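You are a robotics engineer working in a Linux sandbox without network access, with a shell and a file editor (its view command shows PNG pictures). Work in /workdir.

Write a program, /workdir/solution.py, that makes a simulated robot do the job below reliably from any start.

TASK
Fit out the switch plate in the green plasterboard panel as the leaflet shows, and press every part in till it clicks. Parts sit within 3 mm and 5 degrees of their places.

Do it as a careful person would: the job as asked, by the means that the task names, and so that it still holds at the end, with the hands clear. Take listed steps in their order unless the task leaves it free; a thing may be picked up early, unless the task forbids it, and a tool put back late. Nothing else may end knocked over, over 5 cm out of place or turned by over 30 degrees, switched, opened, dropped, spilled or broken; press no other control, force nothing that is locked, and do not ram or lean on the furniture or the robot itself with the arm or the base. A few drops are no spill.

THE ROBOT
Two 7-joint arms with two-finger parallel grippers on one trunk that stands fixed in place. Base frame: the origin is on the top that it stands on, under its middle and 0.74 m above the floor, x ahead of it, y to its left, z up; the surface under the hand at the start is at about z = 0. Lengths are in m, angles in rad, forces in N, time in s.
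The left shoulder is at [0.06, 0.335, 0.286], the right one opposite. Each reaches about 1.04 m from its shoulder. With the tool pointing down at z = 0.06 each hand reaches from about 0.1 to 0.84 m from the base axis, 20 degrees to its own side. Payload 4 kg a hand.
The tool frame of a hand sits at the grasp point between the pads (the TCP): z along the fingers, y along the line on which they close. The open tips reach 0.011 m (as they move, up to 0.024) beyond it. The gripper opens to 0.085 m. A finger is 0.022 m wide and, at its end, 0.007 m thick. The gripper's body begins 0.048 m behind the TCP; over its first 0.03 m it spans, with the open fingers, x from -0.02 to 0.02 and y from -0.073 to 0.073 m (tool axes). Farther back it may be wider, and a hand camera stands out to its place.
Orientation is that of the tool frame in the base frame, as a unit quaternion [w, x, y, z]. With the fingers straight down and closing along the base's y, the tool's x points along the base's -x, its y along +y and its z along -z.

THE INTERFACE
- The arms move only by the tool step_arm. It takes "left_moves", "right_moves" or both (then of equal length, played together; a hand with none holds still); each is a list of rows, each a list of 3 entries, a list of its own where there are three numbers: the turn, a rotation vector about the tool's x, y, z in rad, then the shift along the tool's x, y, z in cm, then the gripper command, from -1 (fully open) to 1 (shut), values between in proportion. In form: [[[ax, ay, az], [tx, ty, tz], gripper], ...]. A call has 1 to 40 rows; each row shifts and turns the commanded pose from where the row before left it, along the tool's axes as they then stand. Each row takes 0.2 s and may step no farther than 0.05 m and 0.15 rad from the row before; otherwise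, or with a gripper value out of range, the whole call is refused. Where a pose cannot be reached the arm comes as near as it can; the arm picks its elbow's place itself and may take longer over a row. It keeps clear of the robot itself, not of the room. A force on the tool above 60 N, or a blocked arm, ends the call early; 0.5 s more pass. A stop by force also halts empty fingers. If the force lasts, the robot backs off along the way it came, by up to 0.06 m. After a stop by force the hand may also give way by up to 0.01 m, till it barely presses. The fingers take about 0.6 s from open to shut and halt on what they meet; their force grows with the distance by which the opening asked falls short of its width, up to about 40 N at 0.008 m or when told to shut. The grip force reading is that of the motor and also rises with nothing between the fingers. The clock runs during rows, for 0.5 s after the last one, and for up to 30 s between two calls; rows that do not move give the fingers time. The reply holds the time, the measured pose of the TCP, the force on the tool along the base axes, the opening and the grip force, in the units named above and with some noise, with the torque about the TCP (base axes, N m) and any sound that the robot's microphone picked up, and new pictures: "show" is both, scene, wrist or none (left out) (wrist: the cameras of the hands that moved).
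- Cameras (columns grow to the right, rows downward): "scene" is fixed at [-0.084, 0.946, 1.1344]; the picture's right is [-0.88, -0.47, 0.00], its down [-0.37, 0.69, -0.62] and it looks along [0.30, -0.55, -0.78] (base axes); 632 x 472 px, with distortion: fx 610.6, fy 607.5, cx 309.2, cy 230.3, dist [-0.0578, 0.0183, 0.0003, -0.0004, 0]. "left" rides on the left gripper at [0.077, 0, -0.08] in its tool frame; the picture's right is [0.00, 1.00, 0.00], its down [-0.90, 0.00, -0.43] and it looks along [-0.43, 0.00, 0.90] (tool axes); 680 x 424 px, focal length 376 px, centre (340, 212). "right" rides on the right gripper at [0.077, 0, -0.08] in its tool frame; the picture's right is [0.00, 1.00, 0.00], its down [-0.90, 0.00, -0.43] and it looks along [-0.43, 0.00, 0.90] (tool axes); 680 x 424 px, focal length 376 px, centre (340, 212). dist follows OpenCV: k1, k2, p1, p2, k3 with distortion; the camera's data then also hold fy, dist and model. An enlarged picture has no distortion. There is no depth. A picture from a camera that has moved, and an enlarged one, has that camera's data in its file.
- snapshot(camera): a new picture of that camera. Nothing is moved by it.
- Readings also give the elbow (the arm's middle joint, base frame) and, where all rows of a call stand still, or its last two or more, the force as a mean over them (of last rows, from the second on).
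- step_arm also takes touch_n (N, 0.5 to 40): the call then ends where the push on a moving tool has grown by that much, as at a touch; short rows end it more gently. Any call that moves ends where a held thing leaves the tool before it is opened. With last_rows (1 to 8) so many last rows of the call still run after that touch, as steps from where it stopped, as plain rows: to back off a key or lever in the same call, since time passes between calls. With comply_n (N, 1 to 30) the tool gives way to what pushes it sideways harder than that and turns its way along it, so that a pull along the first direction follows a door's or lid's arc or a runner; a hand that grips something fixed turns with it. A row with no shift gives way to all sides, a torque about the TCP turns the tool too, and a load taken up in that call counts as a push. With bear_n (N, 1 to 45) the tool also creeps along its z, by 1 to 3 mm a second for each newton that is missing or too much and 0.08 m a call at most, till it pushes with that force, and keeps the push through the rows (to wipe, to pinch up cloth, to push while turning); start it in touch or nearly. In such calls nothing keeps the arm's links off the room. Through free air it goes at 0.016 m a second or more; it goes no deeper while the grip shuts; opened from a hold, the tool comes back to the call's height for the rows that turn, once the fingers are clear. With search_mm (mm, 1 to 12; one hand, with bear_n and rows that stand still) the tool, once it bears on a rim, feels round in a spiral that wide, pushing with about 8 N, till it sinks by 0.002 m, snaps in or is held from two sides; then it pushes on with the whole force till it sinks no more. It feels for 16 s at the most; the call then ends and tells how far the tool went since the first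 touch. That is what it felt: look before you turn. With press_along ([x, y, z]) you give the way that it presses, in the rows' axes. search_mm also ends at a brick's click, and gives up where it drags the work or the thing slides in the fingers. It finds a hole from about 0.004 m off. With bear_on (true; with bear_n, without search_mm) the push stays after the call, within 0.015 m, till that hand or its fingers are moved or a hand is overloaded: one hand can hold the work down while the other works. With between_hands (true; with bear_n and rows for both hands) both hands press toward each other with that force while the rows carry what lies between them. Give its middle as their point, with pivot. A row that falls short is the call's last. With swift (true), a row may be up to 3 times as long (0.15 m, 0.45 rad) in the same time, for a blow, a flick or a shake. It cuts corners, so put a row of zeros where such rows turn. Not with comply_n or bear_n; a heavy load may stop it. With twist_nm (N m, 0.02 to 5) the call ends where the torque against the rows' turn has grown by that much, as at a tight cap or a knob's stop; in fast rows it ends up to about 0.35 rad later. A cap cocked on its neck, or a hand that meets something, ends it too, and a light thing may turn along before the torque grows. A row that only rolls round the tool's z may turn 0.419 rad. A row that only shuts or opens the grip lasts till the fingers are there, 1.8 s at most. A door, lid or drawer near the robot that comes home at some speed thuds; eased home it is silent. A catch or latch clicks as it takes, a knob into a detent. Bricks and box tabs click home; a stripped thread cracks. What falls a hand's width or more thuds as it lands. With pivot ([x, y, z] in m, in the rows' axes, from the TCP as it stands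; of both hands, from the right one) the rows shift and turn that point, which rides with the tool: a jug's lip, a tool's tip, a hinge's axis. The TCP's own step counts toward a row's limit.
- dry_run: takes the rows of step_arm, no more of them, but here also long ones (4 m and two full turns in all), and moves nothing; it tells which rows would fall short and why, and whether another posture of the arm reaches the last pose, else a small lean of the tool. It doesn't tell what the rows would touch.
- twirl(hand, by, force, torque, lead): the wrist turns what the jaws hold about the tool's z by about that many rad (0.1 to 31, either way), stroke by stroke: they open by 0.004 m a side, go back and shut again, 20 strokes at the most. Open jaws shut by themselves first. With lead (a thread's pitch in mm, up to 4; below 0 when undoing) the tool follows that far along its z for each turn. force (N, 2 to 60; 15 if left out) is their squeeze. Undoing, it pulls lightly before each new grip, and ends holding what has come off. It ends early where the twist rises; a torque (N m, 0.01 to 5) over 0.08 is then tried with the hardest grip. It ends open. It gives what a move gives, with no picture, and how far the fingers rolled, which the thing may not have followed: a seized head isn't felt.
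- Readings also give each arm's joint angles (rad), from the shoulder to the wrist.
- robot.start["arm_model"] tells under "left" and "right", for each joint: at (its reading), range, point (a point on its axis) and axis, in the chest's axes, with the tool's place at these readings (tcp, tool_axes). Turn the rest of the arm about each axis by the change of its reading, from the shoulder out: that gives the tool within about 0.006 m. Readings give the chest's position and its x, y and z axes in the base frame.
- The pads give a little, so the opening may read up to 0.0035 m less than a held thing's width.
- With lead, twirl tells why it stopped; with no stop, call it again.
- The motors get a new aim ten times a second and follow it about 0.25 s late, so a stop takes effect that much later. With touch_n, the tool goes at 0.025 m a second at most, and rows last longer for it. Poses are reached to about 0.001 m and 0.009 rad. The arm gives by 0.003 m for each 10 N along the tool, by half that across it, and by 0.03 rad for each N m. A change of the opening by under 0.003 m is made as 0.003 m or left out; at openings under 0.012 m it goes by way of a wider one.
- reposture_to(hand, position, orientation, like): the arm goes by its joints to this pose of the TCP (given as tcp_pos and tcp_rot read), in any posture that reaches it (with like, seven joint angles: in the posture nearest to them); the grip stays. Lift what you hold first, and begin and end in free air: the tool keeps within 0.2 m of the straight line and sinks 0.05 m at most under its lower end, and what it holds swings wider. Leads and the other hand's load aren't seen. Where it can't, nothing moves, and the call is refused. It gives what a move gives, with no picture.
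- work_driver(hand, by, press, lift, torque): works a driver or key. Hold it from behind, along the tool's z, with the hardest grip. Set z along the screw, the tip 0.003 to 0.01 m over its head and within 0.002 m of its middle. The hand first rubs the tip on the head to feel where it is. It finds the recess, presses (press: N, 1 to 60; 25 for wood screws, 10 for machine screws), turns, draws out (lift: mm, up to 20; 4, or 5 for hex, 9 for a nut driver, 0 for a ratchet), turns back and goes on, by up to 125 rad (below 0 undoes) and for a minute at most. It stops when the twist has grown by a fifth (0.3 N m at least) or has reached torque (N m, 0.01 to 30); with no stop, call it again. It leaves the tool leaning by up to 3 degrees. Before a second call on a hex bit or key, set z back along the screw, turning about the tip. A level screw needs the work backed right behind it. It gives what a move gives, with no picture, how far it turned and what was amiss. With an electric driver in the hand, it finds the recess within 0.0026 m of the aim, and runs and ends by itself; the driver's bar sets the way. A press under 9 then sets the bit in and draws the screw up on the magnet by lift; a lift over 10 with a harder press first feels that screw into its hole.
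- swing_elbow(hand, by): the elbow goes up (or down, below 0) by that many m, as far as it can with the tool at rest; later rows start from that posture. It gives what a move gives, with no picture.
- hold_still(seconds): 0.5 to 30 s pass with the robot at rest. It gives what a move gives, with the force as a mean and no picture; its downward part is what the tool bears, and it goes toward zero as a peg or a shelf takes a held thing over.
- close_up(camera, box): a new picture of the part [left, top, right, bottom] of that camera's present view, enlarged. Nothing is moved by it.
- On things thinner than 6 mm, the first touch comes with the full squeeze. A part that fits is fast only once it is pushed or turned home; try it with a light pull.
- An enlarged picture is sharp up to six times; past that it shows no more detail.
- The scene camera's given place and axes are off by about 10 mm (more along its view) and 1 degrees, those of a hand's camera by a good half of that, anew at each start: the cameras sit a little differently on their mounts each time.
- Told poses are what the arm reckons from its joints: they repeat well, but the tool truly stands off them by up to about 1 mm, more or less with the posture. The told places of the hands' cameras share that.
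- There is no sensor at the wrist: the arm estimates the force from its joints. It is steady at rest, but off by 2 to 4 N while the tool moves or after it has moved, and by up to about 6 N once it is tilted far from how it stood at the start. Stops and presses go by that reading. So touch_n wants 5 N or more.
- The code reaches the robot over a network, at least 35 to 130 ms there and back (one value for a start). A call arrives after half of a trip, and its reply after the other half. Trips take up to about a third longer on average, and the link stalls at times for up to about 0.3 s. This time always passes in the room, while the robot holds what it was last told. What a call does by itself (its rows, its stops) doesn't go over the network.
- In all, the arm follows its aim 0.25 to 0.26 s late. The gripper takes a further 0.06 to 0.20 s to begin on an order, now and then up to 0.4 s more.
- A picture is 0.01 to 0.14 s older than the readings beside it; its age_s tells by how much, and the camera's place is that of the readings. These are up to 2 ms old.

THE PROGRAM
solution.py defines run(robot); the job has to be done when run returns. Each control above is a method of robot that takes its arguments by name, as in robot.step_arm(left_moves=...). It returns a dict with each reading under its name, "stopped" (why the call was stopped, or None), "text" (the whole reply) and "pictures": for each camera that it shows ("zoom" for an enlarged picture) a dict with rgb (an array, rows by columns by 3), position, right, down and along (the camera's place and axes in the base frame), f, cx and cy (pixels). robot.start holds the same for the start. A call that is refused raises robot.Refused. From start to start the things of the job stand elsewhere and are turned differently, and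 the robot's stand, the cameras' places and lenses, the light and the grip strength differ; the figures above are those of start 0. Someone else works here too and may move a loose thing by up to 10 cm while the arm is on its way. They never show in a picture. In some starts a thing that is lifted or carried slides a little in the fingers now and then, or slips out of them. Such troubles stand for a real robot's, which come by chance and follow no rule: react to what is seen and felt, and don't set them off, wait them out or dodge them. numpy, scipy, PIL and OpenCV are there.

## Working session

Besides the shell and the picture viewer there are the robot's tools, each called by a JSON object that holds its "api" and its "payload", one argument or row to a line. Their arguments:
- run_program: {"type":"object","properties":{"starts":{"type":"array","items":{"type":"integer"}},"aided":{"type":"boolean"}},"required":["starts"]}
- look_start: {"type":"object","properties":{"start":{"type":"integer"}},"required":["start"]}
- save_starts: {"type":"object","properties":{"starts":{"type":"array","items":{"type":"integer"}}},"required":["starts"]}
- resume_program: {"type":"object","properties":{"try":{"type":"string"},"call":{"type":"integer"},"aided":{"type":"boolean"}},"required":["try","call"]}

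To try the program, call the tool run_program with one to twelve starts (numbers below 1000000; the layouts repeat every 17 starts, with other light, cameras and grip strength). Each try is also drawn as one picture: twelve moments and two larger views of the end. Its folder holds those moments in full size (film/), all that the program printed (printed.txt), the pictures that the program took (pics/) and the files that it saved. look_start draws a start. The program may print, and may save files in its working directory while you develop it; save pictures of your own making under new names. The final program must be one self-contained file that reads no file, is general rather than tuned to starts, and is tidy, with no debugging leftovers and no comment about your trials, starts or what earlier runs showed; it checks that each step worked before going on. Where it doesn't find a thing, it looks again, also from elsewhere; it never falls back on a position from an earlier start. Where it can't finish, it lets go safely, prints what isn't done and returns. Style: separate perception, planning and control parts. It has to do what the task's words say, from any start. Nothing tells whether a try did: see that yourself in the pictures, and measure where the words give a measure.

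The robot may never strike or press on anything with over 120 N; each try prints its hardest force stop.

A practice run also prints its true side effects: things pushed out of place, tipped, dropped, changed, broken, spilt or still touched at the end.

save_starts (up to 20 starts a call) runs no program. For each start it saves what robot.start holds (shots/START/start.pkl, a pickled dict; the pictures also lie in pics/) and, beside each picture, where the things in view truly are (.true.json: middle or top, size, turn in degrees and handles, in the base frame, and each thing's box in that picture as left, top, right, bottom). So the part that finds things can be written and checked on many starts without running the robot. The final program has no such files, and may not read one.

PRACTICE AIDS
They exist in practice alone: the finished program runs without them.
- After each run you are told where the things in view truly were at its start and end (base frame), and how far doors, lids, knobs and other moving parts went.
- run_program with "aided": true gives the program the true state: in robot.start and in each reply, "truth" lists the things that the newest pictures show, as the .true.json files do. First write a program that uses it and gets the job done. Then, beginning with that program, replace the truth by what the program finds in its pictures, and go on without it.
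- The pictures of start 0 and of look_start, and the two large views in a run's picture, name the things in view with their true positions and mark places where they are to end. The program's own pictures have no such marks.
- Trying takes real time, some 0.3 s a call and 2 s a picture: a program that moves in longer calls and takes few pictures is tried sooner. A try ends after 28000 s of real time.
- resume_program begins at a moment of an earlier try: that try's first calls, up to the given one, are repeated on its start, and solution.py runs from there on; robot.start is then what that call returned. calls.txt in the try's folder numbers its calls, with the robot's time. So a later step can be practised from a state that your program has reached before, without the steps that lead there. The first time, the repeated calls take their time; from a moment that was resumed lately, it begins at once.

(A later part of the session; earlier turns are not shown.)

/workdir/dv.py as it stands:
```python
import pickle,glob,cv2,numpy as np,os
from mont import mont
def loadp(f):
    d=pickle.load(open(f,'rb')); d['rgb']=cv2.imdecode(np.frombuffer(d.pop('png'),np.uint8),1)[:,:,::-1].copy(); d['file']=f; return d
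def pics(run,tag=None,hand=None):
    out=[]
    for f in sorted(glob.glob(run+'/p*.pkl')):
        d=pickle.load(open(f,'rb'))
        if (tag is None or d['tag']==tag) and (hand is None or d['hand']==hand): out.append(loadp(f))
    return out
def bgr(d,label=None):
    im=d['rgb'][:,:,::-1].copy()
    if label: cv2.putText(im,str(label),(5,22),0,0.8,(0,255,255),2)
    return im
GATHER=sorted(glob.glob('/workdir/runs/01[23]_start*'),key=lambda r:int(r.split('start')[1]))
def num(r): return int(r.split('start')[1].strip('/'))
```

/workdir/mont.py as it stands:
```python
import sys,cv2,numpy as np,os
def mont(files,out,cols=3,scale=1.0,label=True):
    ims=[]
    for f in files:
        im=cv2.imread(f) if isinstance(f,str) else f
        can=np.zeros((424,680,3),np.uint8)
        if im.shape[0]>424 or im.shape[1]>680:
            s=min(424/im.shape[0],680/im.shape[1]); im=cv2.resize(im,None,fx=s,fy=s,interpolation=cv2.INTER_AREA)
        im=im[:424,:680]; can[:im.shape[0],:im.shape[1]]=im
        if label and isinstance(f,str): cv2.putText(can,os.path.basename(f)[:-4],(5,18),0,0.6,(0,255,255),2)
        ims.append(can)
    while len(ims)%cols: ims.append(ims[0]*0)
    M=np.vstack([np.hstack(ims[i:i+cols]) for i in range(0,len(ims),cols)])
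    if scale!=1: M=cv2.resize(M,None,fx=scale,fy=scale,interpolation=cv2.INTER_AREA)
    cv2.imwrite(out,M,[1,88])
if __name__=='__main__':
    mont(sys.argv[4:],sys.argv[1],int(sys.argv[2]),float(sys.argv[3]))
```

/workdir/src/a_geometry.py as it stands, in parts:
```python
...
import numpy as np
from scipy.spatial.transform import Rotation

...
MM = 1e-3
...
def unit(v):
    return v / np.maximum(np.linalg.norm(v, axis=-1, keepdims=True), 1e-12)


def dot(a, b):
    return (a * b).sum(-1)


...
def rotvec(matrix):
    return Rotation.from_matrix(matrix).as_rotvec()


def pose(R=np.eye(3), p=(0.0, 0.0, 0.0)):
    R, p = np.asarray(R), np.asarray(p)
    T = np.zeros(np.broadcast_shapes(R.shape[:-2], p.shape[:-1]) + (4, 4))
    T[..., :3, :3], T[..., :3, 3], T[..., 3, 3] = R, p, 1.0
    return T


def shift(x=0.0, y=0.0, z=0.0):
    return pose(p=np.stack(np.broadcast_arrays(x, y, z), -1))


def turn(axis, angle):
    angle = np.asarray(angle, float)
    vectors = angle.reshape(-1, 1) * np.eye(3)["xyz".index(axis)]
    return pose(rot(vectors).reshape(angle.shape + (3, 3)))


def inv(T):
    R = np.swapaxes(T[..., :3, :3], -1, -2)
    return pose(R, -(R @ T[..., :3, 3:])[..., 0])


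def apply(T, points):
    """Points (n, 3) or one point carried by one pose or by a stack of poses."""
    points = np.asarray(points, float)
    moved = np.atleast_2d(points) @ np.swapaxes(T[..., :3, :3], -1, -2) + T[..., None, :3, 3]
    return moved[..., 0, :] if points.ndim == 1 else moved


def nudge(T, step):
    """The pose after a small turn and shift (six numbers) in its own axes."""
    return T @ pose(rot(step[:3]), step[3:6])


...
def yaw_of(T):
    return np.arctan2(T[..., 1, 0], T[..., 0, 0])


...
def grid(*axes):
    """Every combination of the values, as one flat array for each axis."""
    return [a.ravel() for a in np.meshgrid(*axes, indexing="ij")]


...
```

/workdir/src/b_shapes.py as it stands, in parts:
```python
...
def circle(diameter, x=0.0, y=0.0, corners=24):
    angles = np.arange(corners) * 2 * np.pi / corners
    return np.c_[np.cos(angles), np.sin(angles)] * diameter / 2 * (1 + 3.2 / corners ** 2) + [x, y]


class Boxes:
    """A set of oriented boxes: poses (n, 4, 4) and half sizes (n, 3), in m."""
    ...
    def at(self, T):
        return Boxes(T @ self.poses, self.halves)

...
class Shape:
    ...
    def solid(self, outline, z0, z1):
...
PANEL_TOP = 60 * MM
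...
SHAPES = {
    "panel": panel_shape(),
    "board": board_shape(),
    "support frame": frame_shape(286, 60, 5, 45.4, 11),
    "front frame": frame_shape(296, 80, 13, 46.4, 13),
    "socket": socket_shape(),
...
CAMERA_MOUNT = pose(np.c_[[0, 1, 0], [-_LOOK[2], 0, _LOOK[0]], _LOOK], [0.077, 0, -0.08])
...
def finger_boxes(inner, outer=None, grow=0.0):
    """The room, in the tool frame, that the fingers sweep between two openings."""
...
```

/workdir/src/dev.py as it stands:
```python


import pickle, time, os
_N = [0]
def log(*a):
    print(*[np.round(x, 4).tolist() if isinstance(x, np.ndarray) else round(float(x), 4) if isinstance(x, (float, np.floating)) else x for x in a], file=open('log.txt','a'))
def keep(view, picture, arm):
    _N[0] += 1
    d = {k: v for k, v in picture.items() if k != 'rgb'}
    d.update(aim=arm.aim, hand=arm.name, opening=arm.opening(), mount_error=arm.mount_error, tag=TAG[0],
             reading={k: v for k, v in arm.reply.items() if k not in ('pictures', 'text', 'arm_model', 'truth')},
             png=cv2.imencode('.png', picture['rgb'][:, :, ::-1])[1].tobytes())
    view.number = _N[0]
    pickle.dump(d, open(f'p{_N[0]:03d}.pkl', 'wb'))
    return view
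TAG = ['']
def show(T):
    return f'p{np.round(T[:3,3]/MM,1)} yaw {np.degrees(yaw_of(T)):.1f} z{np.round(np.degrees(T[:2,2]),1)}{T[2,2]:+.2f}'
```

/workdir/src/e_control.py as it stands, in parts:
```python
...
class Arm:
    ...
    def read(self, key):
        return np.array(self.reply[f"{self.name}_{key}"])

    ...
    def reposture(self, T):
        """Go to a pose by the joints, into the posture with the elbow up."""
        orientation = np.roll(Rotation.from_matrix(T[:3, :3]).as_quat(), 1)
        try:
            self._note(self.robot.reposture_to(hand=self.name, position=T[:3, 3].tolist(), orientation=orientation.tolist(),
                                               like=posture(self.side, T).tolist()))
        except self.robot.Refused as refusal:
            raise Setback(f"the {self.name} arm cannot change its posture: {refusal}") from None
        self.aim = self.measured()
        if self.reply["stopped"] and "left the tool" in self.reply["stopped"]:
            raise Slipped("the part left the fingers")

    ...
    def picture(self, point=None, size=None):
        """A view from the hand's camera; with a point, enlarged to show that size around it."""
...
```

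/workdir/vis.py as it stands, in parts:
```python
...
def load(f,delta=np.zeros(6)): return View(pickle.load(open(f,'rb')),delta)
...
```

View /workdir/v/a.jpg

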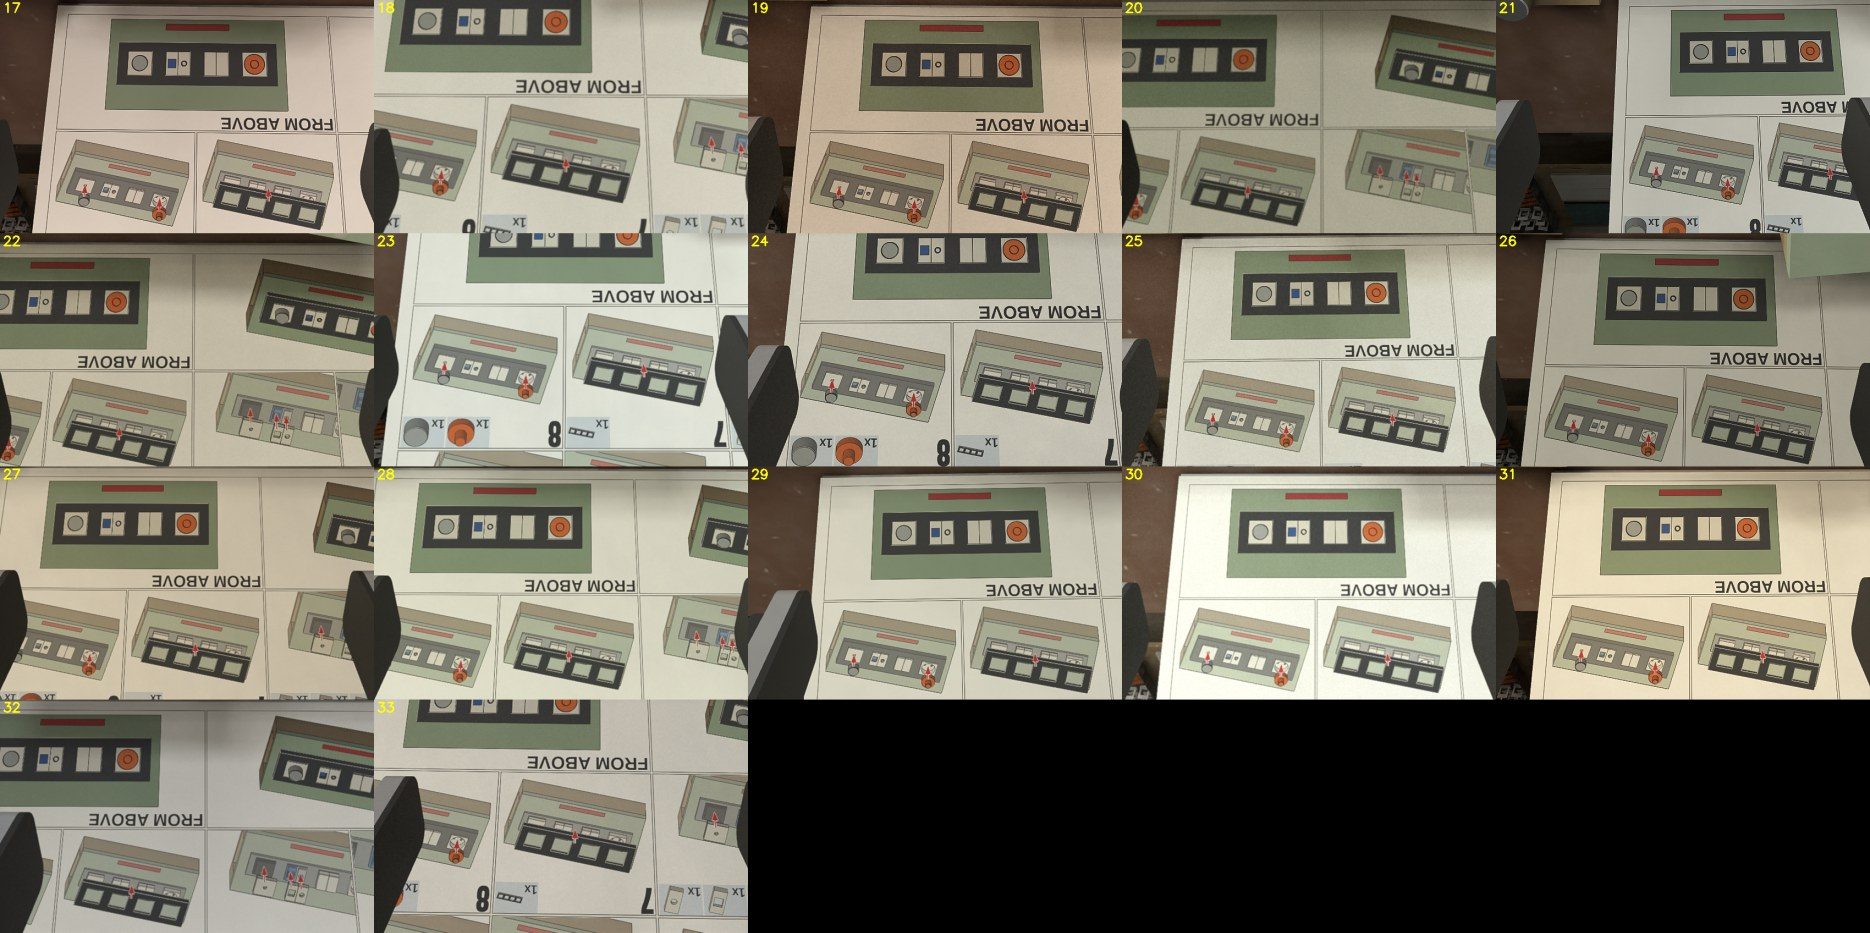

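View /workdir/v/b.jpg

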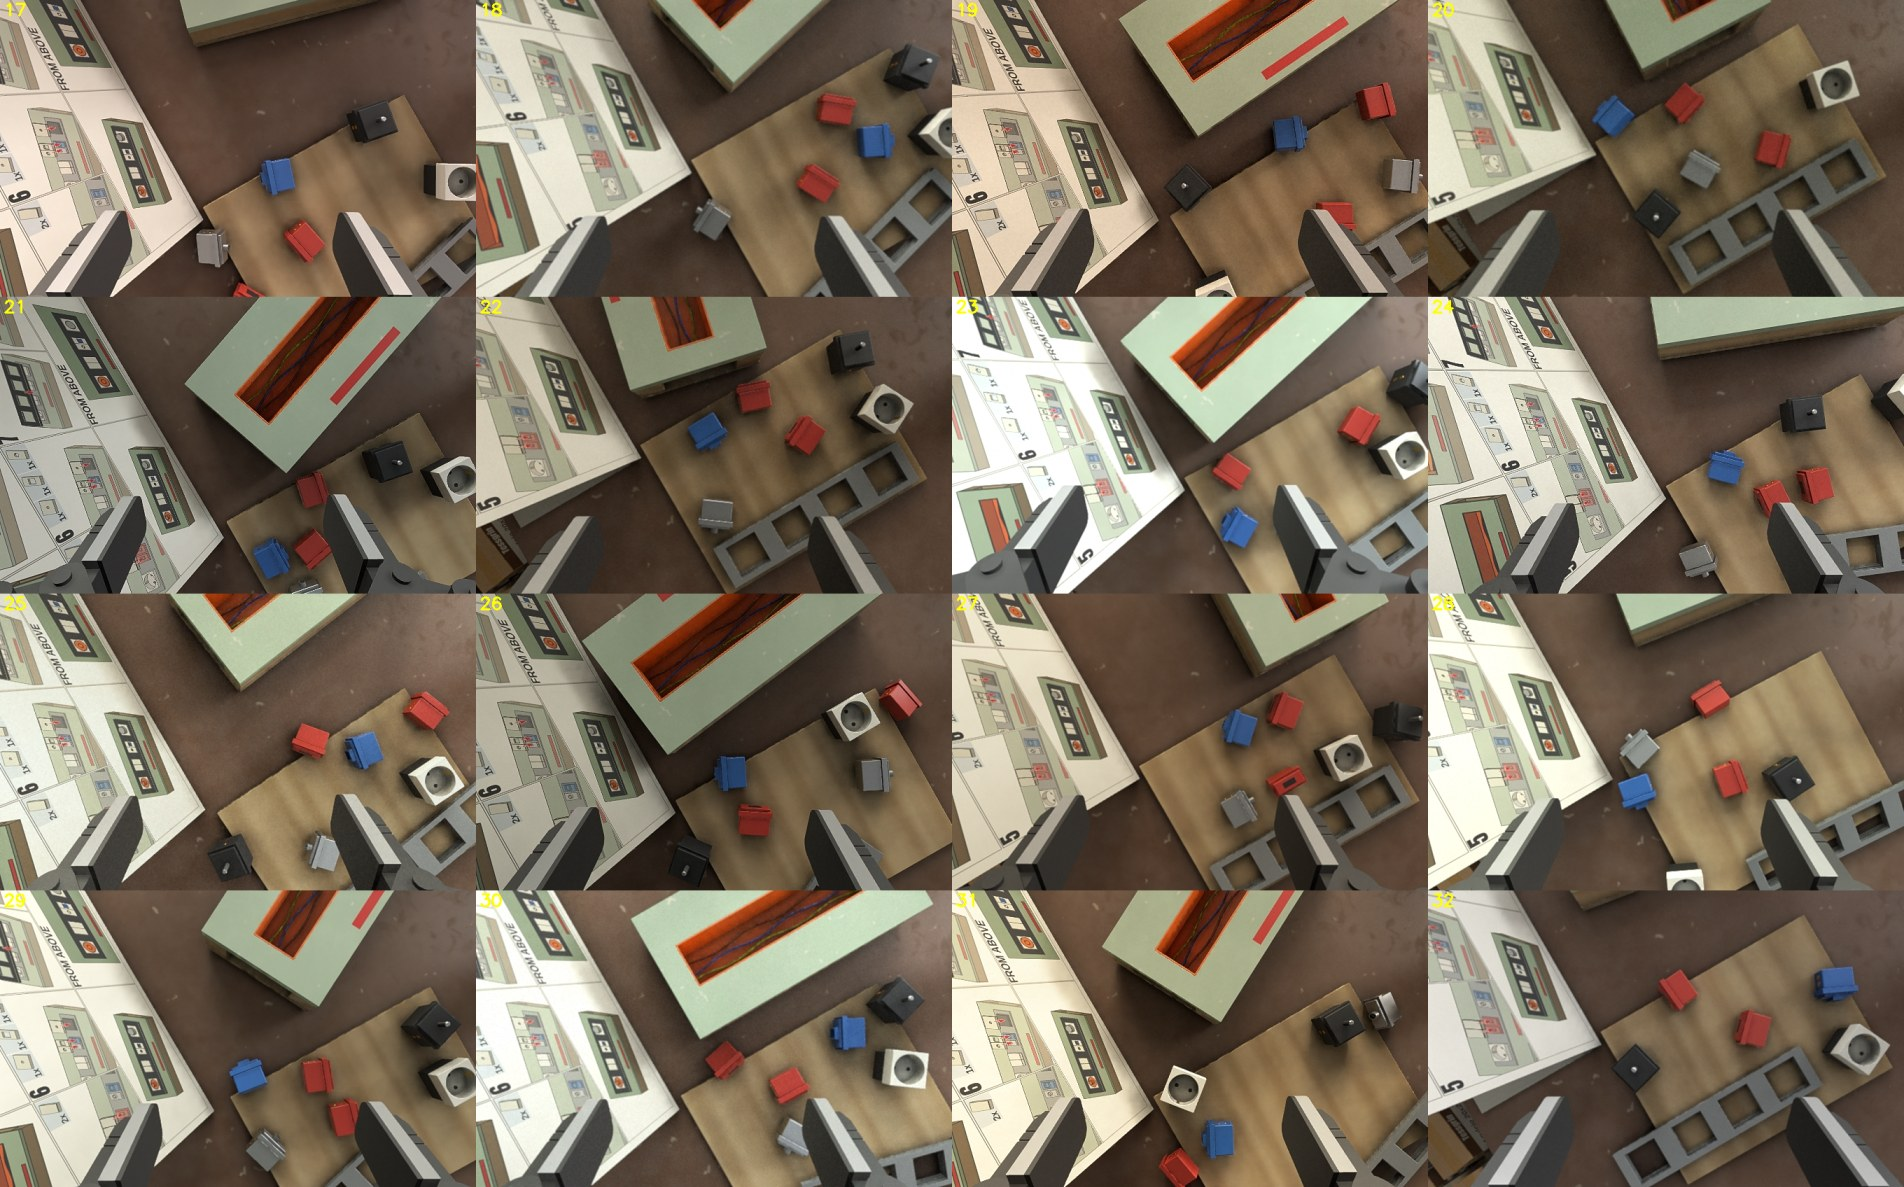

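```bash
cd /workdir && cat > src/c1_edges.py <<'EOF'


# ======================================================================================
# Perception: fitting the edges of a shape to pictures
# ======================================================================================

PICTURE_SIZE, FOCAL_LENGTH = (680, 424), 375.7
COARSE = (2.0, 2.0, 1.5, 1.0, 1.0)          # search widths of successive fitting rounds, mm
FINE = (1.0, 0.7, 0.5, 0.4, 0.3, 0.3)
FREE = (1.0, 1.0, 1.0, 0.05, 0.05, 0.05)    # how far a fit may turn and shift from its guess
LEVEL = (1e-4, 1e-4, 1.0, 0.05, 0.05, 0.05)
ON_TABLE = (1e-4, 1e-4, 1.0, 0.05, 0.05, 1e-5)


class Eye:
    """What has been learnt about one hand camera: the error of its mount and its colour cast."""

    def __init__(self):
        self.mount_error = np.zeros(6)
        self.cast = np.zeros(2)


class View:
    """One picture with the pose of its camera."""

    def __init__(self, picture, opening, eye):
        self.image = cv2.GaussianBlur(picture["rgb"].astype(np.float32), (0, 0), 0.7)
        axes = Rotation.from_matrix(np.c_[picture["right"], picture["down"], picture["along"]]).as_matrix()
        self.told = pose(axes, picture["position"])
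        self.tool = self.told @ inv(CAMERA_MOUNT)
        self.focal, self.centre = picture["f"], np.array([picture["cx"], picture["cy"]]) - 0.5
        self.eye = eye
        self.fingers = finger_boxes(opening, grow=1.0).at(self.tool)
        self.update()

    def update(self):
        self.camera = nudge(self.told, self.eye.mount_error)
        self.origin, self._to_camera = self.camera[:3, 3], inv(self.camera)

    def depth(self, points):
        return apply(self._to_camera, points)[..., 2]

    def project(self, points):
        local = apply(self._to_camera, points)
        return local[..., :2] / np.maximum(local[..., 2:], 1e-3) * self.focal + self.centre

    def shows(self, pixels, border=4):
        return ((pixels >= border) & (pixels < np.array(self.image.shape[1::-1]) - border)).all(-1)

    def on_level(self, pixels, height):
        """Where the lines of sight through the pixels meet a level plane."""
        local = (np.asarray(pixels, float) - self.centre) / self.focal
        rays = np.concatenate([local, np.ones_like(local[..., :1])], -1) @ self.camera[:3, :3].T
        return self.origin + rays * (height - self.origin[2]) / np.minimum(rays[..., 2:], -0.05)


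def first_hit(normals, offsets, points, eye):
    """Whether the line from each point to the eye passes through a convex solid."""
    slope = (eye - points) @ normals.swapaxes(-1, -2)
    slope = np.where(np.abs(slope) < 1e-12, 1e-12, slope)
    crossing = (offsets - points @ normals.swapaxes(-1, -2)) / slope
    enters = np.maximum(np.where(slope < 0, crossing, -np.inf).max(-1), 0)
    return enters < np.minimum(np.where(slope > 0, crossing, np.inf).min(-1), 1)


def behind(boxes, points, eye):
    """Which of the points the boxes hide from the eye."""
    back = inv(boxes.poses)
    faces = np.vstack([np.eye(3), -np.eye(3)])
    offsets = np.tile(boxes.halves, 2)[:, None]
    return first_hit(faces, offsets, apply(back, points), apply(back, eye)[:, None]).any(0)


class Matches:
    """The visible edge points of a shape at a pose, each paired with the nearest edge in a picture."""

    def __init__(self, shape, T, view, width, hiders=Boxes()):
        self.view = view
        self._select(shape, T, hiders + view.fingers)
        self.count = len(self.index)
        self.weight = self.offset = np.zeros(self.count)
        if self.count:
            self._search(T, shape.tangents[self.index], width * MM)

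    def _select(self, shape, T, hiders):
        eye = apply(inv(T), self.view.origin)
        sight = unit(eye - shape.points)
        front1, front2 = dot(shape.face1, sight) > 0, dot(shape.face2, sight) > 0
        outline = front1 != front2
        ridge = unit(shape.face1 + shape.face2)
        outward = unit(np.cross(shape.tangents, sight))
        outward *= np.sign(dot(outward, ridge) + 1e-9)[:, None]
        rounding = np.where(outline[:, None], outward, ridge) - shape.face1 - shape.face2
        points = shape.points + shape.fillets[:, None] * rounding
        index = np.flatnonzero((front1 | front2) & (outline | ~shape.limbs))
        index = index[self.view.shows(self.view.project(apply(T, points[index])))]
        for normals, offsets, _ in shape.solids:
            index = index[~first_hit(normals, offsets, shape.points[index] + 0.2 * MM * ridge[index], eye)]
        index = index[~behind(hiders, apply(T, points[index] + 0.3 * MM * ridge[index]), self.view.origin)]
        self.index, self.points, self.outline, self.tags = index, points[index], outline[index], shape.tags[index]

    def _search(self, T, tangents, width):
        view, world = self.view, apply(T, self.points)
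        self.pixels = view.project(world)
        along = unit(view.project(world + 1e-4 * tangents @ T[:3, :3].T) - self.pixels)
        self.normals = np.c_[-along[:, 1], along[:, 0]]
        self.scale = view.depth(world) / view.focal
        self.sigma = np.maximum(width / self.scale, 0.8)
        reach = min(int(np.ceil(3 * np.median(self.sigma))) + 2, 120)
        line = self.pixels[:, None] + np.arange(-reach, reach + 1)[:, None] * self.normals[:, None]
        a, b, c = (cv2.remap(view.image, (line + k * along[:, None]).astype(np.float32), None, cv2.INTER_LINEAR,
                             borderMode=cv2.BORDER_REPLICATE) for k in (-1.5, 0, 1.5))
        profile = (a + b + c) / 3
        across = np.linalg.norm(profile[:, 2:] - profile[:, :-2], axis=2) / 2
        askew = np.linalg.norm(a - c, axis=2)[:, 2:-2] / 3
        before, here, after = across[:, :-2], across[:, 1:-1], across[:, 2:]
        peak = (here > before) & (here >= after)
        offsets = np.arange(2 - reach, reach - 1) + peak * 0.5 * (before - after) / np.minimum(before - 2 * here + after, -1e-6)
        weights = peak * here ** 2 / (here ** 2 + 25 + askew ** 2) * np.exp(-0.5 * (offsets / self.sigma[:, None]) ** 2)
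        best = (np.arange(self.count), weights.argmax(1))
        self.offset, self.weight = offsets[best], weights[best]

    def pull(self):
        """How each offset, in units of its sigma, changes as its point moves in the camera's axes."""
        lever = -dot(self.normals, (self.pixels - self.view.centre) / self.view.focal)
        return np.c_[self.normals, lever] / (self.scale * self.sigma)[:, None]

    def pose_slopes(self, T):
        pull = self.pull() @ self.view.camera[:3, :3].T @ T[:3, :3]
        return np.c_[np.cross(self.points, pull), pull]

    def camera_slopes(self, T):
        pull = self.pull()
        return -np.c_[np.cross(apply(inv(self.view.camera) @ T, self.points), pull), pull]


def fit(shape, guess, views, widths, slack=FREE, hiders=Boxes()):
    """The pose near the guess at which the shape's edges lie on those of the pictures."""
    T, stiffness = guess, 1 / np.square(slack)
    for width in widths:
        moved = inv(guess) @ T
        normal, right = np.diag(stiffness), -stiffness * np.r_[rotvec(moved[:3, :3]), moved[:3, 3]]
        for view in views:
            matches = Matches(shape, T, view, width, hiders)
            if matches.count:
                slopes = matches.pose_slopes(T)
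                weighted = slopes.T * matches.weight / 4
                normal += weighted @ slopes
                right += weighted @ (matches.offset / matches.sigma)
        T = nudge(T, np.linalg.solve(normal, right))
    return T


def edge_support(shape, T, views, hiders=Boxes(), width=0.5, tag=None):
    """The share, 0 to 1, of the shape's visible edges (or of those with a tag) that the pictures bear out."""
    found = [Matches(shape, T, view, width, hiders) for view in views]
    weights = np.concatenate([m.weight if tag is None else m.weight[m.tags == tag] for m in found])
    return weights.sum() / (len(weights) + 3)


def calibrate(eye, views, panels):
    """Find the error of a camera's mount from views of the panel, given a rough panel pose in each."""
    shape = SHAPES["panel"]
    seen = [inv(view.camera) @ T for view, T in zip(views, panels)]
    start = shift(*panels[0][:2, 3], PANEL_TOP) @ turn("z", yaw_of(panels[0]))

    def panel_at(x):
        return start @ shift(x[6], x[7], 0) @ turn("z", x[8])

    x = np.zeros(9)
    for width in (1.5, 1.0, 0.7, 0.7):
        pairs = []
        for k, view in enumerate(views):
            T = fit(shape, view.camera @ seen[k], [view], (width,))
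            seen[k] = inv(view.camera) @ T
            matches = Matches(shape, T, view, width)
            slopes = matches.camera_slopes(T)
            spread = np.linalg.inv((slopes.T * matches.weight) @ slopes + np.eye(6))
            pairs.append(np.linalg.cholesky(np.linalg.inv(4 * spread + np.diag([0.0015] * 3 + [0.0004] * 3) ** 2)).T)

        def misfit(x):
            rows = []
            for view, local, weight in zip(views, seen, pairs):
                error = inv(nudge(view.told, x[:6])) @ panel_at(x) @ inv(local)
                rows.append(weight @ np.r_[rotvec(error[:3, :3]), error[:3, 3]])
            return np.concatenate(rows + [x[:6] / ([0.02] * 3 + [0.02] * 3)])

        x = least_squares(misfit, x, loss="soft_l1", f_scale=2.0, x_scale=1e-3).x
        eye.mount_error = x[:6]
        for view in views:
            view.update()
    return panel_at(x), np.linalg.norm(misfit(x)[:-6].reshape(-1, 6), axis=1)
EOF
sed -i 's/^from scipy.spatial.transform import Rotation/from scipy.optimize import least_squares\nfrom scipy.spatial.transform import Rotation/' src/a_geometry.py
cat > build.py <<'EOF'
import sys,glob,os
# build.py OUT [dev] [extra files...]
out=sys.argv[1]; rest=sys.argv[2:]
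parts=sorted(f for f in glob.glob('/workdir/src/*.py') if not f.endswith('dev.py'))
text=''.join(open(f).read() for f in parts)
if 'dev' in rest:
    text+=open('/workdir/src/dev.py').read(); rest.remove('dev')
for f in rest: text+='\n'+open(f).read()
open(out,'w').write(text)
EOF
cat >> dv.py <<'EOF'
def truth(r): return pickle.load(open(r+'/truth.pk','rb'))
def draw(S,shape,T,view,im=None,col=(0,255,0),hiders=None,r=1.0):
    im=np.clip(view.image[:,:,::-1],0,255).astype(np.uint8).copy() if im is None else im
    m=S.Matches(shape,T,view,0.5,hiders or S.Boxes())
    if m.count:
        for u,w in zip(m.pixels,m.weight): cv2.circle(im,(int(round(u[0]*16)),int(round(u[1]*16))),int(14*r),col if w>0.3 else (255,0,255),-1,cv2.LINE_AA,4)
    return im
EOF
python3 build.py S.py dev && cat > /tmp/t1.py <<'EOF'
import sys; sys.path.insert(0,'/workdir')
import S; from S import *; from dv import *
def chroma(c): return np.log(c[...,[0,2]]+2)-np.log(c[...,1:2]+2)
def sample(v,P):
    u=v.project(P); ok=v.shows(u)&~behind(v.fingers,P,v.origin); u=u[ok].astype(int); return v.image[u[:,1],u[:,0]]
for r in GATHER:
    t=[t for t in truth(r) if 'panel' in t['name']][0]; P=shift(*t['centre'][:2],0.06)@turn('z',np.radians(t['yaw']))
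    for h in ('left','right'):
        out=[]
        for d in pics(r,'cal',h):
            v=View(d,d['opening'],Eye()); x,y=grid(np.linspace(-.13,.13,20),[0.05,0.06]); c=np.median(sample(v,apply(P,np.c_[x,y,0*x])),0)
            out.append(np.r_[chroma(c),c[1]])
        out=np.array(out); print(num(r),h,np.round(np.median(out,0),2),np.round(out.std(0),3),d['f'])
EOF
python3 /tmp/t1.py
```

```text
17 left [-1.0000e-02 -1.7000e-01  1.5549e+02] [1.000e-03 2.000e-03 5.047e+00] 375.7
17 right [-4.0000e-02 -1.1000e-01  1.7051e+02] [2.000e-03 2.000e-03 4.762e+00] 375.7
18 left [-7.0000e-02 -1.7000e-01  1.6959e+02] [1.000e-03 1.000e-03 7.074e+00] 375.7
18 right [-9.0000e-02 -1.3000e-01  1.9196e+02] [1.000e-03 2.000e-03 4.248e+00] 375.7
19 left [ 1.0000e-02 -2.4000e-01  1.5403e+02] [2.000e-03 4.000e-03 5.327e+00] 375.7
19 right [-3.0000e-02 -1.9000e-01  1.7929e+02] [2.00e-03 2.00e-03 7.35e+00] 375.7
20 left [-7.000e-02 -2.100e-01  1.442e+02] [2.000e-03 1.000e-03 6.588e+00] 375.7
20 right [-1.0000e-02 -2.2000e-01  1.6881e+02] [1.000e-03 1.000e-03 5.647e+00] 375.7
21 left [-9.0000e-02 -1.5000e-01  1.5797e+02] [1.000e-03 1.000e-03 3.281e+00] 375.7
21 right [-9.0000e-02 -1.6000e-01  2.1225e+02] [3.0000e-03 3.0000e-03 1.2065e+01] 375.7
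22 left [-5.0000e-02 -2.0000e-01  1.6333e+02] [2.000e-03 1.000e-03 4.328e+00] 375.7
22 right [-9.000e-02 -2.100e-01  1.716e+02] [3.00e-03 2.00e-03 6.33e+00] 375.7
23 left [-1.0000e-01 -1.4000e-01  2.1094e+02] [2.000e-03 2.000e-03 5.956e+00] 375.7
23 right [-8.0000e-02 -1.4000e-01  2.3176e+02] [3.0000e-03 1.0000e-03 1.3567e+01] 375.7
24 left [-7.0000e-02 -1.5000e-01  1.8143e+02] [2.000e-03 4.000e-03 8.498e+00] 375.7
24 right [-7.0000e-02 -1.4000e-01  1.9359e+02] [1.000e-03 3.000e-03 8.668e+00] 375.7
25 left [-7.0000e-02 -1.8000e-01  2.0229e+02] [1.000e-03 2.000e-03 9.579e+00] 375.7
25 right [-3.0000e-02 -2.0000e-01  2.3017e+02] [3.000e-03 2.000e-03 9.064e+00] 375.7
26 left [-7.0000e-02 -1.8000e-01  1.4795e+02] [2.000e-03 2.000e-03 8.249e+00] 375.7
26 right [-7.0000e-02 -1.5000e-01  1.7324e+02] [3.000e-03 2.000e-03 7.741e+00] 375.7
27 left [-3.0000e-02 -2.1000e-01  1.5839e+02] [2.000e-03 1.000e-03 9.021e+00] 375.7
27 right [ 3.0000e-02 -2.2000e-01  1.8548e+02] [1.0000e-03 1.0000e-03 1.1304e+01] 375.7
28 left [-9.0000e-02 -1.7000e-01  1.9498e+02] [2.0000e-03 2.0000e-03 1.3177e+01] 375.7
28 right [-3.0000e-02 -2.2000e-01  2.1355e+02] [4.000e-03 2.000e-03 5.588e+00] 375.7
29 left [-8.0000e-02 -1.7000e-01  1.6471e+02] [2.000e-03 1.000e-03 9.579e+00] 375.7
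29 right [-9.0000e-02 -1.6000e-01  1.7837e+02] [4.000e-03 5.000e-03 6.695e+00] 375.7
30 left [-9.0000e-02 -1.5000e-01  2.0893e+02] [3.000e-03 3.000e-03 4.541e+00] 375.7
30 right [-1.1000e-01 -1.2000e-01  2.0812e+02] [0.0000e+00 1.0000e-03 1.2071e+01] 375.7
31 left [-3.0000e-02 -2.3000e-01  1.6631e+02] [2.000e-03 2.000e-03 6.171e+00] 375.7
31 right [-5.0000e-02 -1.9000e-01  1.8925e+02] [3.000e-03 1.000e-03 8.109e+00] 375.7
32 left [-8.0000e-02 -1.3000e-01  1.6423e+02] [1.000e-03 2.000e-03 8.394e+00] 375.7
32 right [-9.0000e-02 -1.3000e-01  1.7139e+02] [1.000e-03 3.000e-03 8.197e+00] 375.7
33 left [-7.0000e-02 -1.4000e-01  1.5899e+02] [3.000e-03 2.000e-03 2.776e+00] 375.7
33 right [-5.0000e-02 -1.7000e-01  1.8099e+02] [4.00e-03 3.00e-03 6.29e+00] 375.7
```

```bash
cd /workdir && cat > /tmp/t2.py <<'EOF'
import sys; sys.path.insert(0,'/workdir')
import S; from S import *; from dv import *
np.set_printoptions(suppress=True,linewidth=200)
def chroma(c): return np.log(c[...,[0,2]]+2)-np.log(c[...,1:2]+2)
def sample(v,P):
    u=v.project(P); ok=v.shows(u)&~behind(v.fingers,P,v.origin); u=u[ok].astype(int); return v.image[u[:,1],u[:,0]]
CAL={}
for r in GATHER:
    t=[t for t in truth(r) if 'panel' in t['name']][0]; P=shift(*t['centre'][:2],0.06)@turn('z',np.radians(t['yaw']))
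    for h in ('left','right'):
        eye=Eye(); vs=[]; Ts=[]; sc=[]
        for d in pics(r,'cal',h):
            v=View(d,d['opening'],eye); x,y=grid(np.linspace(-.13,.13,20),[0.05,0.06]); c=np.median(sample(v,apply(P,np.c_[x,y,0*x])),0)
            eye.cast=chroma(c)-[-0.06,-0.175]
            ch=chroma(v.image)-eye.cast-[-0.06,-0.175]; real=v.image
            m=(np.linalg.norm(ch,axis=2)<0.05).astype(np.uint8); m=cv2.morphologyEx(m,cv2.MORPH_OPEN,np.ones((5,5)))
            v.image=cv2.GaussianBlur(np.dstack([m*100.]*3).astype(np.float32),(0,0),1)
            T=fit(SHAPES['panel'],P,[v],(12,12,8,8,5,5,3,3),(0.03,0.03,0.1,0.05,0.05,0.05)); v.image=real
            T=fit(SHAPES['panel'],T,[v],COARSE+FINE); s=edge_support(SHAPES['panel'],T,[v]); sc.append(s)
            if s>0.6: vs.append(v); Ts.append(T)
        if len(vs)<3: print(num(r),h,'few',np.round(sc,2)); continue
        T,res=calibrate(eye,vs,Ts); CAL[num(r),h]=(eye.mount_error,eye.cast,T)
        print(num(r),h[0],np.round(sc,2),np.round(np.degrees(eye.mount_error[:3]),2),np.round(eye.mount_error[3:]/MM,1),'res',np.round(res,1),'dP',np.round((T-P)[:2,3]/MM,1))
pickle.dump(CAL,open('/workdir/cal.pk','wb'))
EOF
time python3 /tmp/t2.py
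```

```text
17 l [0.97 0.97 0.98 0.97 0.97] [ 0.37 -0.11 -0.07] [ 2.8 -2.   6. ] res [1.2 0.8 0.7 0.5 0.9] dP [-1.5  0.4]
17 r [0.98 0.97 0.97 0.98 0.87] [ 0.79  0.07 -0.4 ] [ 1.6  0.8 -5.9] res [0.9 0.6 1.4 2.3 2.6] dP [-0.7 -1.1]
18 l [0.94 0.93 0.94 0.94 0.96] [ 0.91  0.58 -0.32] [-0.9 -2.7  7.5] res [0.7 1.1 0.7 0.6 1. ] dP [-1.2 -0.5]
18 r [0.96 0.96 0.95 0.97 0.96 0.93] [ 0.43 -0.43 -0.27] [ 0.9 -4.  -3.5] res [0.8 0.5 0.4 0.5 0.5 1.3] dP [-0.9  0.4]
19 l [0.97 0.97 0.98 0.97 0.98 0.97] [ 0.67 -0.19 -0.19] [-2.2 -0.2  7.8] res [0.4 0.5 0.4 0.4 0.3 0.3] dP [-0.2  0.3]
19 r [0.97 0.98 0.98 0.97 0.98 0.85] [ 0.5   0.05 -0.12] [-0.7 -2.3 -3.9] res [0.4 0.6 0.4 0.4 0.4 0.8] dP [-0.3 -0.1]
20 l [0.92 0.92 0.92 0.94 0.93 0.91] [-0.47 -0.3   0.17] [ 0.8 -1.6 12.9] res [1.2 0.7 1.  0.5 1.  0.7] dP [ 0.5 -1. ]
20 r [0.96 0.97 0.97 0.94 0.97 0.97] [ 0.43 -0.5   0.32] [-0.9  7.1 -4.7] res [1.2 1.  0.9 0.5 0.7 1.3] dP [-0.4 -0.8]
21 l [0.94 0.97 0.97 0.97 0.98 0.95] [-0.81 -0.17 -0.08] [ 2.1 -2.1 -8.7] res [0.9 0.7 0.8 0.6 1.4 1. ] dP [-0.1 -1. ]
21 r [0.98 0.98 0.97 0.98 0.88] [ 0.4  -0.17 -0.26] [ 1.6  4.1 -6.5] res [1.1 0.8 1.2 1.1 3.8] dP [0.7 0.2]
22 l [0.96 0.96 0.96 0.97 0.95] [ 0.15  0.29 -0.04] [ 2.7 -5.5  8.9] res [0.4 0.5 0.5 0.2 0.3] dP [0.9 0.4]
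22 r [0.97 0.96 0.98 0.96 0.97 0.97] [-0.26  0.39  0.1 ] [-1.2  4.4 -2.4] res [0.4 0.6 0.3 0.4 0.3 0.4] dP [-0.4  0.2]
23 l [0.95 0.95 0.96 0.95 0.94 0.94] [-0.06  0.07 -0.11] [ 4.3  4.9 -3. ] res [0.7 0.4 1.1 0.9 0.7 0.6] dP [-0.3 -1.4]
23 r [0.96 0.94 0.97 0.97 0.95 0.87] [ 0.01 -0.18  0.47] [ 5.5 -4.4 -9.9] res [0.8 0.8 1.  0.5 0.3 1.6] dP [ 0.  -0.7]
24 l [0.95 0.96 0.98 0.97 0.98] [ 0.48 -0.15  0.14] [-2.9 -1.4 -1.4] res [0.2 0.3 0.4 0.3 0.4] dP [-0.7 -0.2]
24 r [0.98 0.98 0.98 0.98] [ 0.07 -0.08  0.06] [-0.8 -0.1 -6.5] res [0.3 0.5 0.4 0.4] dP [-0.8 -0.4]
25 l [0.98 0.97 0.97 0.97 0.97 0.97] [ 0.19 -0.08  0.35] [ 0.9  0.  -1.4] res [0.2 0.4 0.8 0.3 0.5 0.4] dP [-0.9 -0.6]
25 right few [0.48 0.49 0.45 0.5  0.45 0.25]
26 l [0.97 0.94 0.96 0.96 0.97 0.97] [-0.04  0.46 -0.77] [ 2.2 -4.1  6.4] res [0.7 0.8 0.5 0.9 0.5 0.7] dP [ 0.4 -1.6]
26 r [0.93 0.93 0.95 0.95 0.9 ] [-0.32  0.71  0.01] [-7.3  1.3  3.4] res [1.1 0.9 1.  1.  1.7] dP [-0.3 -1.5]
27 l [0.96 0.95 0.96 0.97 0.93] [-0.16 -0.47  0.11] [ 4.8 -0.9 -2.8] res [0.4 0.3 0.6 0.8 0.6] dP [-0.4  0.7]
27 r [0.97 0.95 0.97 0.96 0.97] [ 0.18 -0.21 -0.19] [ -2.9   0.7 -10.6] res [0.5 0.6 0.8 0.6 0.6] dP [-0.3 -0.4]
28 l [0.97 0.95 0.97 0.97 0.97] [-0.09  0.29 -0.47] [ 0.2 -1.   4. ] res [0.4 0.4 0.5 0.6 0.4] dP [ 0.2 -0.4]
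28 r [0.95 0.95 0.91 0.95 0.84] [-0.22  0.47  0.21] [ 6.6  4.4 -2.3] res [0.5 0.4 1.4 0.5 0.7] dP [1. 0.]
29 l [0.97 0.95 0.96 0.97 0.69] [ 0.37 -0.22  0.13] [-8.5 -3.2  1.6] res [0.4 0.8 0.6 1.3 1.5] dP [-0.5  0. ]
29 r [0.98 0.97 0.97 0.97 0.98 0.91] [-0.05 -0.35 -0.26] [-0.   2.1 -5.9] res [0.9 0.7 0.9 1.3 1.4 2.8] dP [0.9 0. ]
30 l [0.96 0.94 0.95 0.94 0.96 0.96] [0.32 0.12 0.01] [ 2.8 -2.5 -0.3] res [0.9 0.9 0.8 0.8 0.8 0.9] dP [0.4 0.8]
30 r [0.97 0.95 0.95 0.96 0.82] [ 0.25 -0.68  0.58] [ -2.4  -5.3 -10.6] res [0.6 0.7 0.7 0.8 0.9] dP [0.6 0.7]
31 l [0.98 0.98 0.98 0.97 0.98 0.85] [0.05 0.32 0.4 ] [ 2.  -1.2  3.5] res [0.5 0.5 0.5 0.4 0.1 0.5] dP [0.4 0.8]
31 r [0.98 0.96 0.98 0.97 0.97 0.82] [-0.28 -0.04 -0.  ] [-1.   4.9 -2.5] res [1.2 1.4 0.9 1.1 1.3 1.6] dP [-1.3 -0.3]
32 l [0.96 0.95 0.96 0.97 0.96 0.97] [-0.13 -0.34 -0.11] [-5.2  0.4 12.9] res [0.4 0.5 0.7 0.3 0.6 0.8] dP [ 0.4 -0.5]
32 r [0.95 0.98 0.97 0.97 0.98 0.88] [ 0.11 -0.19 -0.48] [ -1.7   0.1 -10. ] res [0.5 0.9 0.5 0.7 0.6 0.7] dP [-0.6  0. ]
33 l [0.97 0.96 0.94 0.95 0.95] [ 0.09 -0.08 -0.34] [-2.1  5.9 -4.9] res [0.4 0.5 0.4 0.3 0.6] dP [0.4 0.4]
33 r [0.94 0.95 0.93 0.96 0.81] [ 0.06  0.01 -0.29] [ 0.2  4.3 -6.5] res [0.4 0.6 0.5 0.6 1.2] dP [0.3 0.1]
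real	0m17.437s
user	0m17.293s
sys	0m0.259s
```

```bash
cd /workdir && cat >> dv.py <<'EOF'
np.set_printoptions(suppress=True,linewidth=200)
def eyes(S,r):
    CAL=pickle.load(open('/workdir/cal.pk','rb')); out={}
    for h in ('left','right'):
        if (num(r),h) in CAL:
            e=S.Eye(); e.mount_error,e.cast,e.panel=CAL[num(r),h]; out[h]=e
    return out
EOF
cat > /tmp/t3.py <<'EOF'
import sys; sys.path.insert(0,'/workdir')
import S; from S import *; from dv import *
def chroma(c): return np.log(c[...,[0,2]]+2)-np.log(c[...,1:2]+2)
from collections import defaultdict
D=defaultdict(list); ims=[]
for r in GATHER:
    E=eyes(S,r); tr=truth(r)
    for d in pics(r):
        if d['hand'] not in E: continue
        v=View(d,d['opening'],E[d['hand']]); ch=chroma(v.image)-v.eye.cast
        if d['tag']=='survey':
            if num(r) in (19,23,26,31) and len(ims)<99:
                im=np.dstack([128+ch[...,1]*400,np.full(ch.shape[:2],128),128+ch[...,0]*400]); ims.append((bgr(d,num(r)),np.clip(im,0,255).astype(np.uint8)))
        c=[t for t in tr if t['name']==d['tag']]
        if not c or 'frame' in d['tag']: continue
        us=[v.project(np.array(t['centre'])) for t in c]; k=np.argmin([np.linalg.norm(u-[340,212]) for u in us]); u=us[k].astype(int); t=c[k]
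        rad=int(0.008*v.focal/v.depth(np.array(t['centre'])))
        sl=np.s_[u[1]-rad:u[1]+rad,u[0]-rad:u[0]+rad]
        D[d['tag']].append(np.r_[np.median(ch[sl].reshape(-1,2),0),np.median(v.image[sl][...,1])])
        for sl in (np.s_[10:40,10:40],np.s_[10:40,-40:-10]):
            x=np.r_[np.median(ch[sl].reshape(-1,2),0),np.median(v.image[sl][...,1])]; D['bg'].append(x)
for k,a in D.items():
    a=np.array(a); print(k,len(a),np.round(np.percentile(a,[0,5,50,95,100],axis=0).T,2).tolist())
a=np.array(D['bg']); can=np.full((500,500,3),255,np.uint8)
for k,b in D.items():
    col={'bg':(0,100,150)}.get(k,(0,0,0) if 'dimmer mod' in k else (200,0,200) if 'knob' in k or 'aerial' in k else (0,200,0))
    for x in b: cv2.circle(can,(int(150+x[0]*600),int(150-x[1]*600)),2,col,-1)
cv2.line(can,(150,0),(150,500),(0,0,0)); cv2.line(can,(0,150),(500,150),(0,0,0))
sel=[ims[i] for i in (1,6,9,12,19,21,26,29)]
mont([x for p in sel for x in p][:15]+[can],'v/a.jpg',4,0.7)
EOF
time python3 /tmp/t3.py
```

```text
socket module 34 [[0.02, 0.02, 0.03, 0.04, 0.04], [-0.13, -0.12, -0.11, -0.09, -0.08], [68.39, 76.81, 107.15, 151.01, 180.89]]
bg 826 [[-0.59, -0.0, 0.19, 0.28, 1.1], [-1.54, -0.36, -0.27, -0.05, 0.53], [21.41, 44.13, 92.42, 191.72, 254.79]]
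switch module 68 [[0.67, 0.89, 1.03, 1.13, 1.14], [-0.23, -0.23, -0.17, -0.12, -0.07], [35.82, 38.35, 58.34, 87.53, 108.39]]
aerial module 34 [[-0.02, -0.01, 0.0, 0.02, 0.02], [-0.08, -0.07, -0.04, -0.0, 0.01], [79.38, 88.96, 126.16, 176.61, 187.38]]
data module 34 [[-0.59, -0.56, -0.5, -0.38, -0.34], [0.35, 0.4, 0.45, 0.48, 0.5], [63.16, 66.83, 99.43, 117.26, 127.92]]
dimmer module 34 [[0.0, 0.0, 0.01, 0.02, 0.02], [-0.07, -0.06, -0.05, -0.03, -0.02], [32.71, 36.6, 48.67, 70.07, 72.33]]
rocker 56 [[-0.09, -0.09, 0.02, 0.04, 0.05], [-0.11, -0.11, -0.09, 0.02, 0.04], [155.63, 162.39, 232.57, 254.62, 254.83]]
round hole cover 30 [[-0.08, -0.05, 0.03, 0.03, 0.04], [-0.11, -0.1, -0.09, -0.04, -0.01], [186.66, 193.5, 233.24, 253.69, 253.88]]
square hole cover 30 [[0.08, 0.15, 0.17, 0.2, 0.23], [-0.37, -0.36, -0.33, -0.24, -0.15], [33.49, 35.59, 53.39, 78.58, 84.78]]
dimmer cover 30 [[-0.01, -0.01, 0.02, 0.03, 0.04], [-0.11, -0.11, -0.1, -0.05, -0.03], [190.63, 195.01, 224.17, 253.85, 254.08]]
dimmer knob 29 [[-0.01, -0.01, 0.01, 0.02, 0.02], [-0.08, -0.08, -0.06, -0.03, -0.02], [69.41, 94.08, 131.48, 169.76, 173.13]]
dust stopper 30 [[0.35, 0.45, 0.64, 0.68, 0.69], [-1.3, -1.23, -1.0, -0.83, -0.54], [94.11, 95.56, 120.84, 154.13, 167.84]]
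switch plate leaflet 4 [[0.0, 0.0, 0.01, 0.03, 0.03], [-0.08, -0.08, -0.08, -0.07, -0.06], [221.49, 222.46, 235.45, 244.32, 244.56]]
real	0m8.187s
user	0m8.051s
sys	0m0.324s
```

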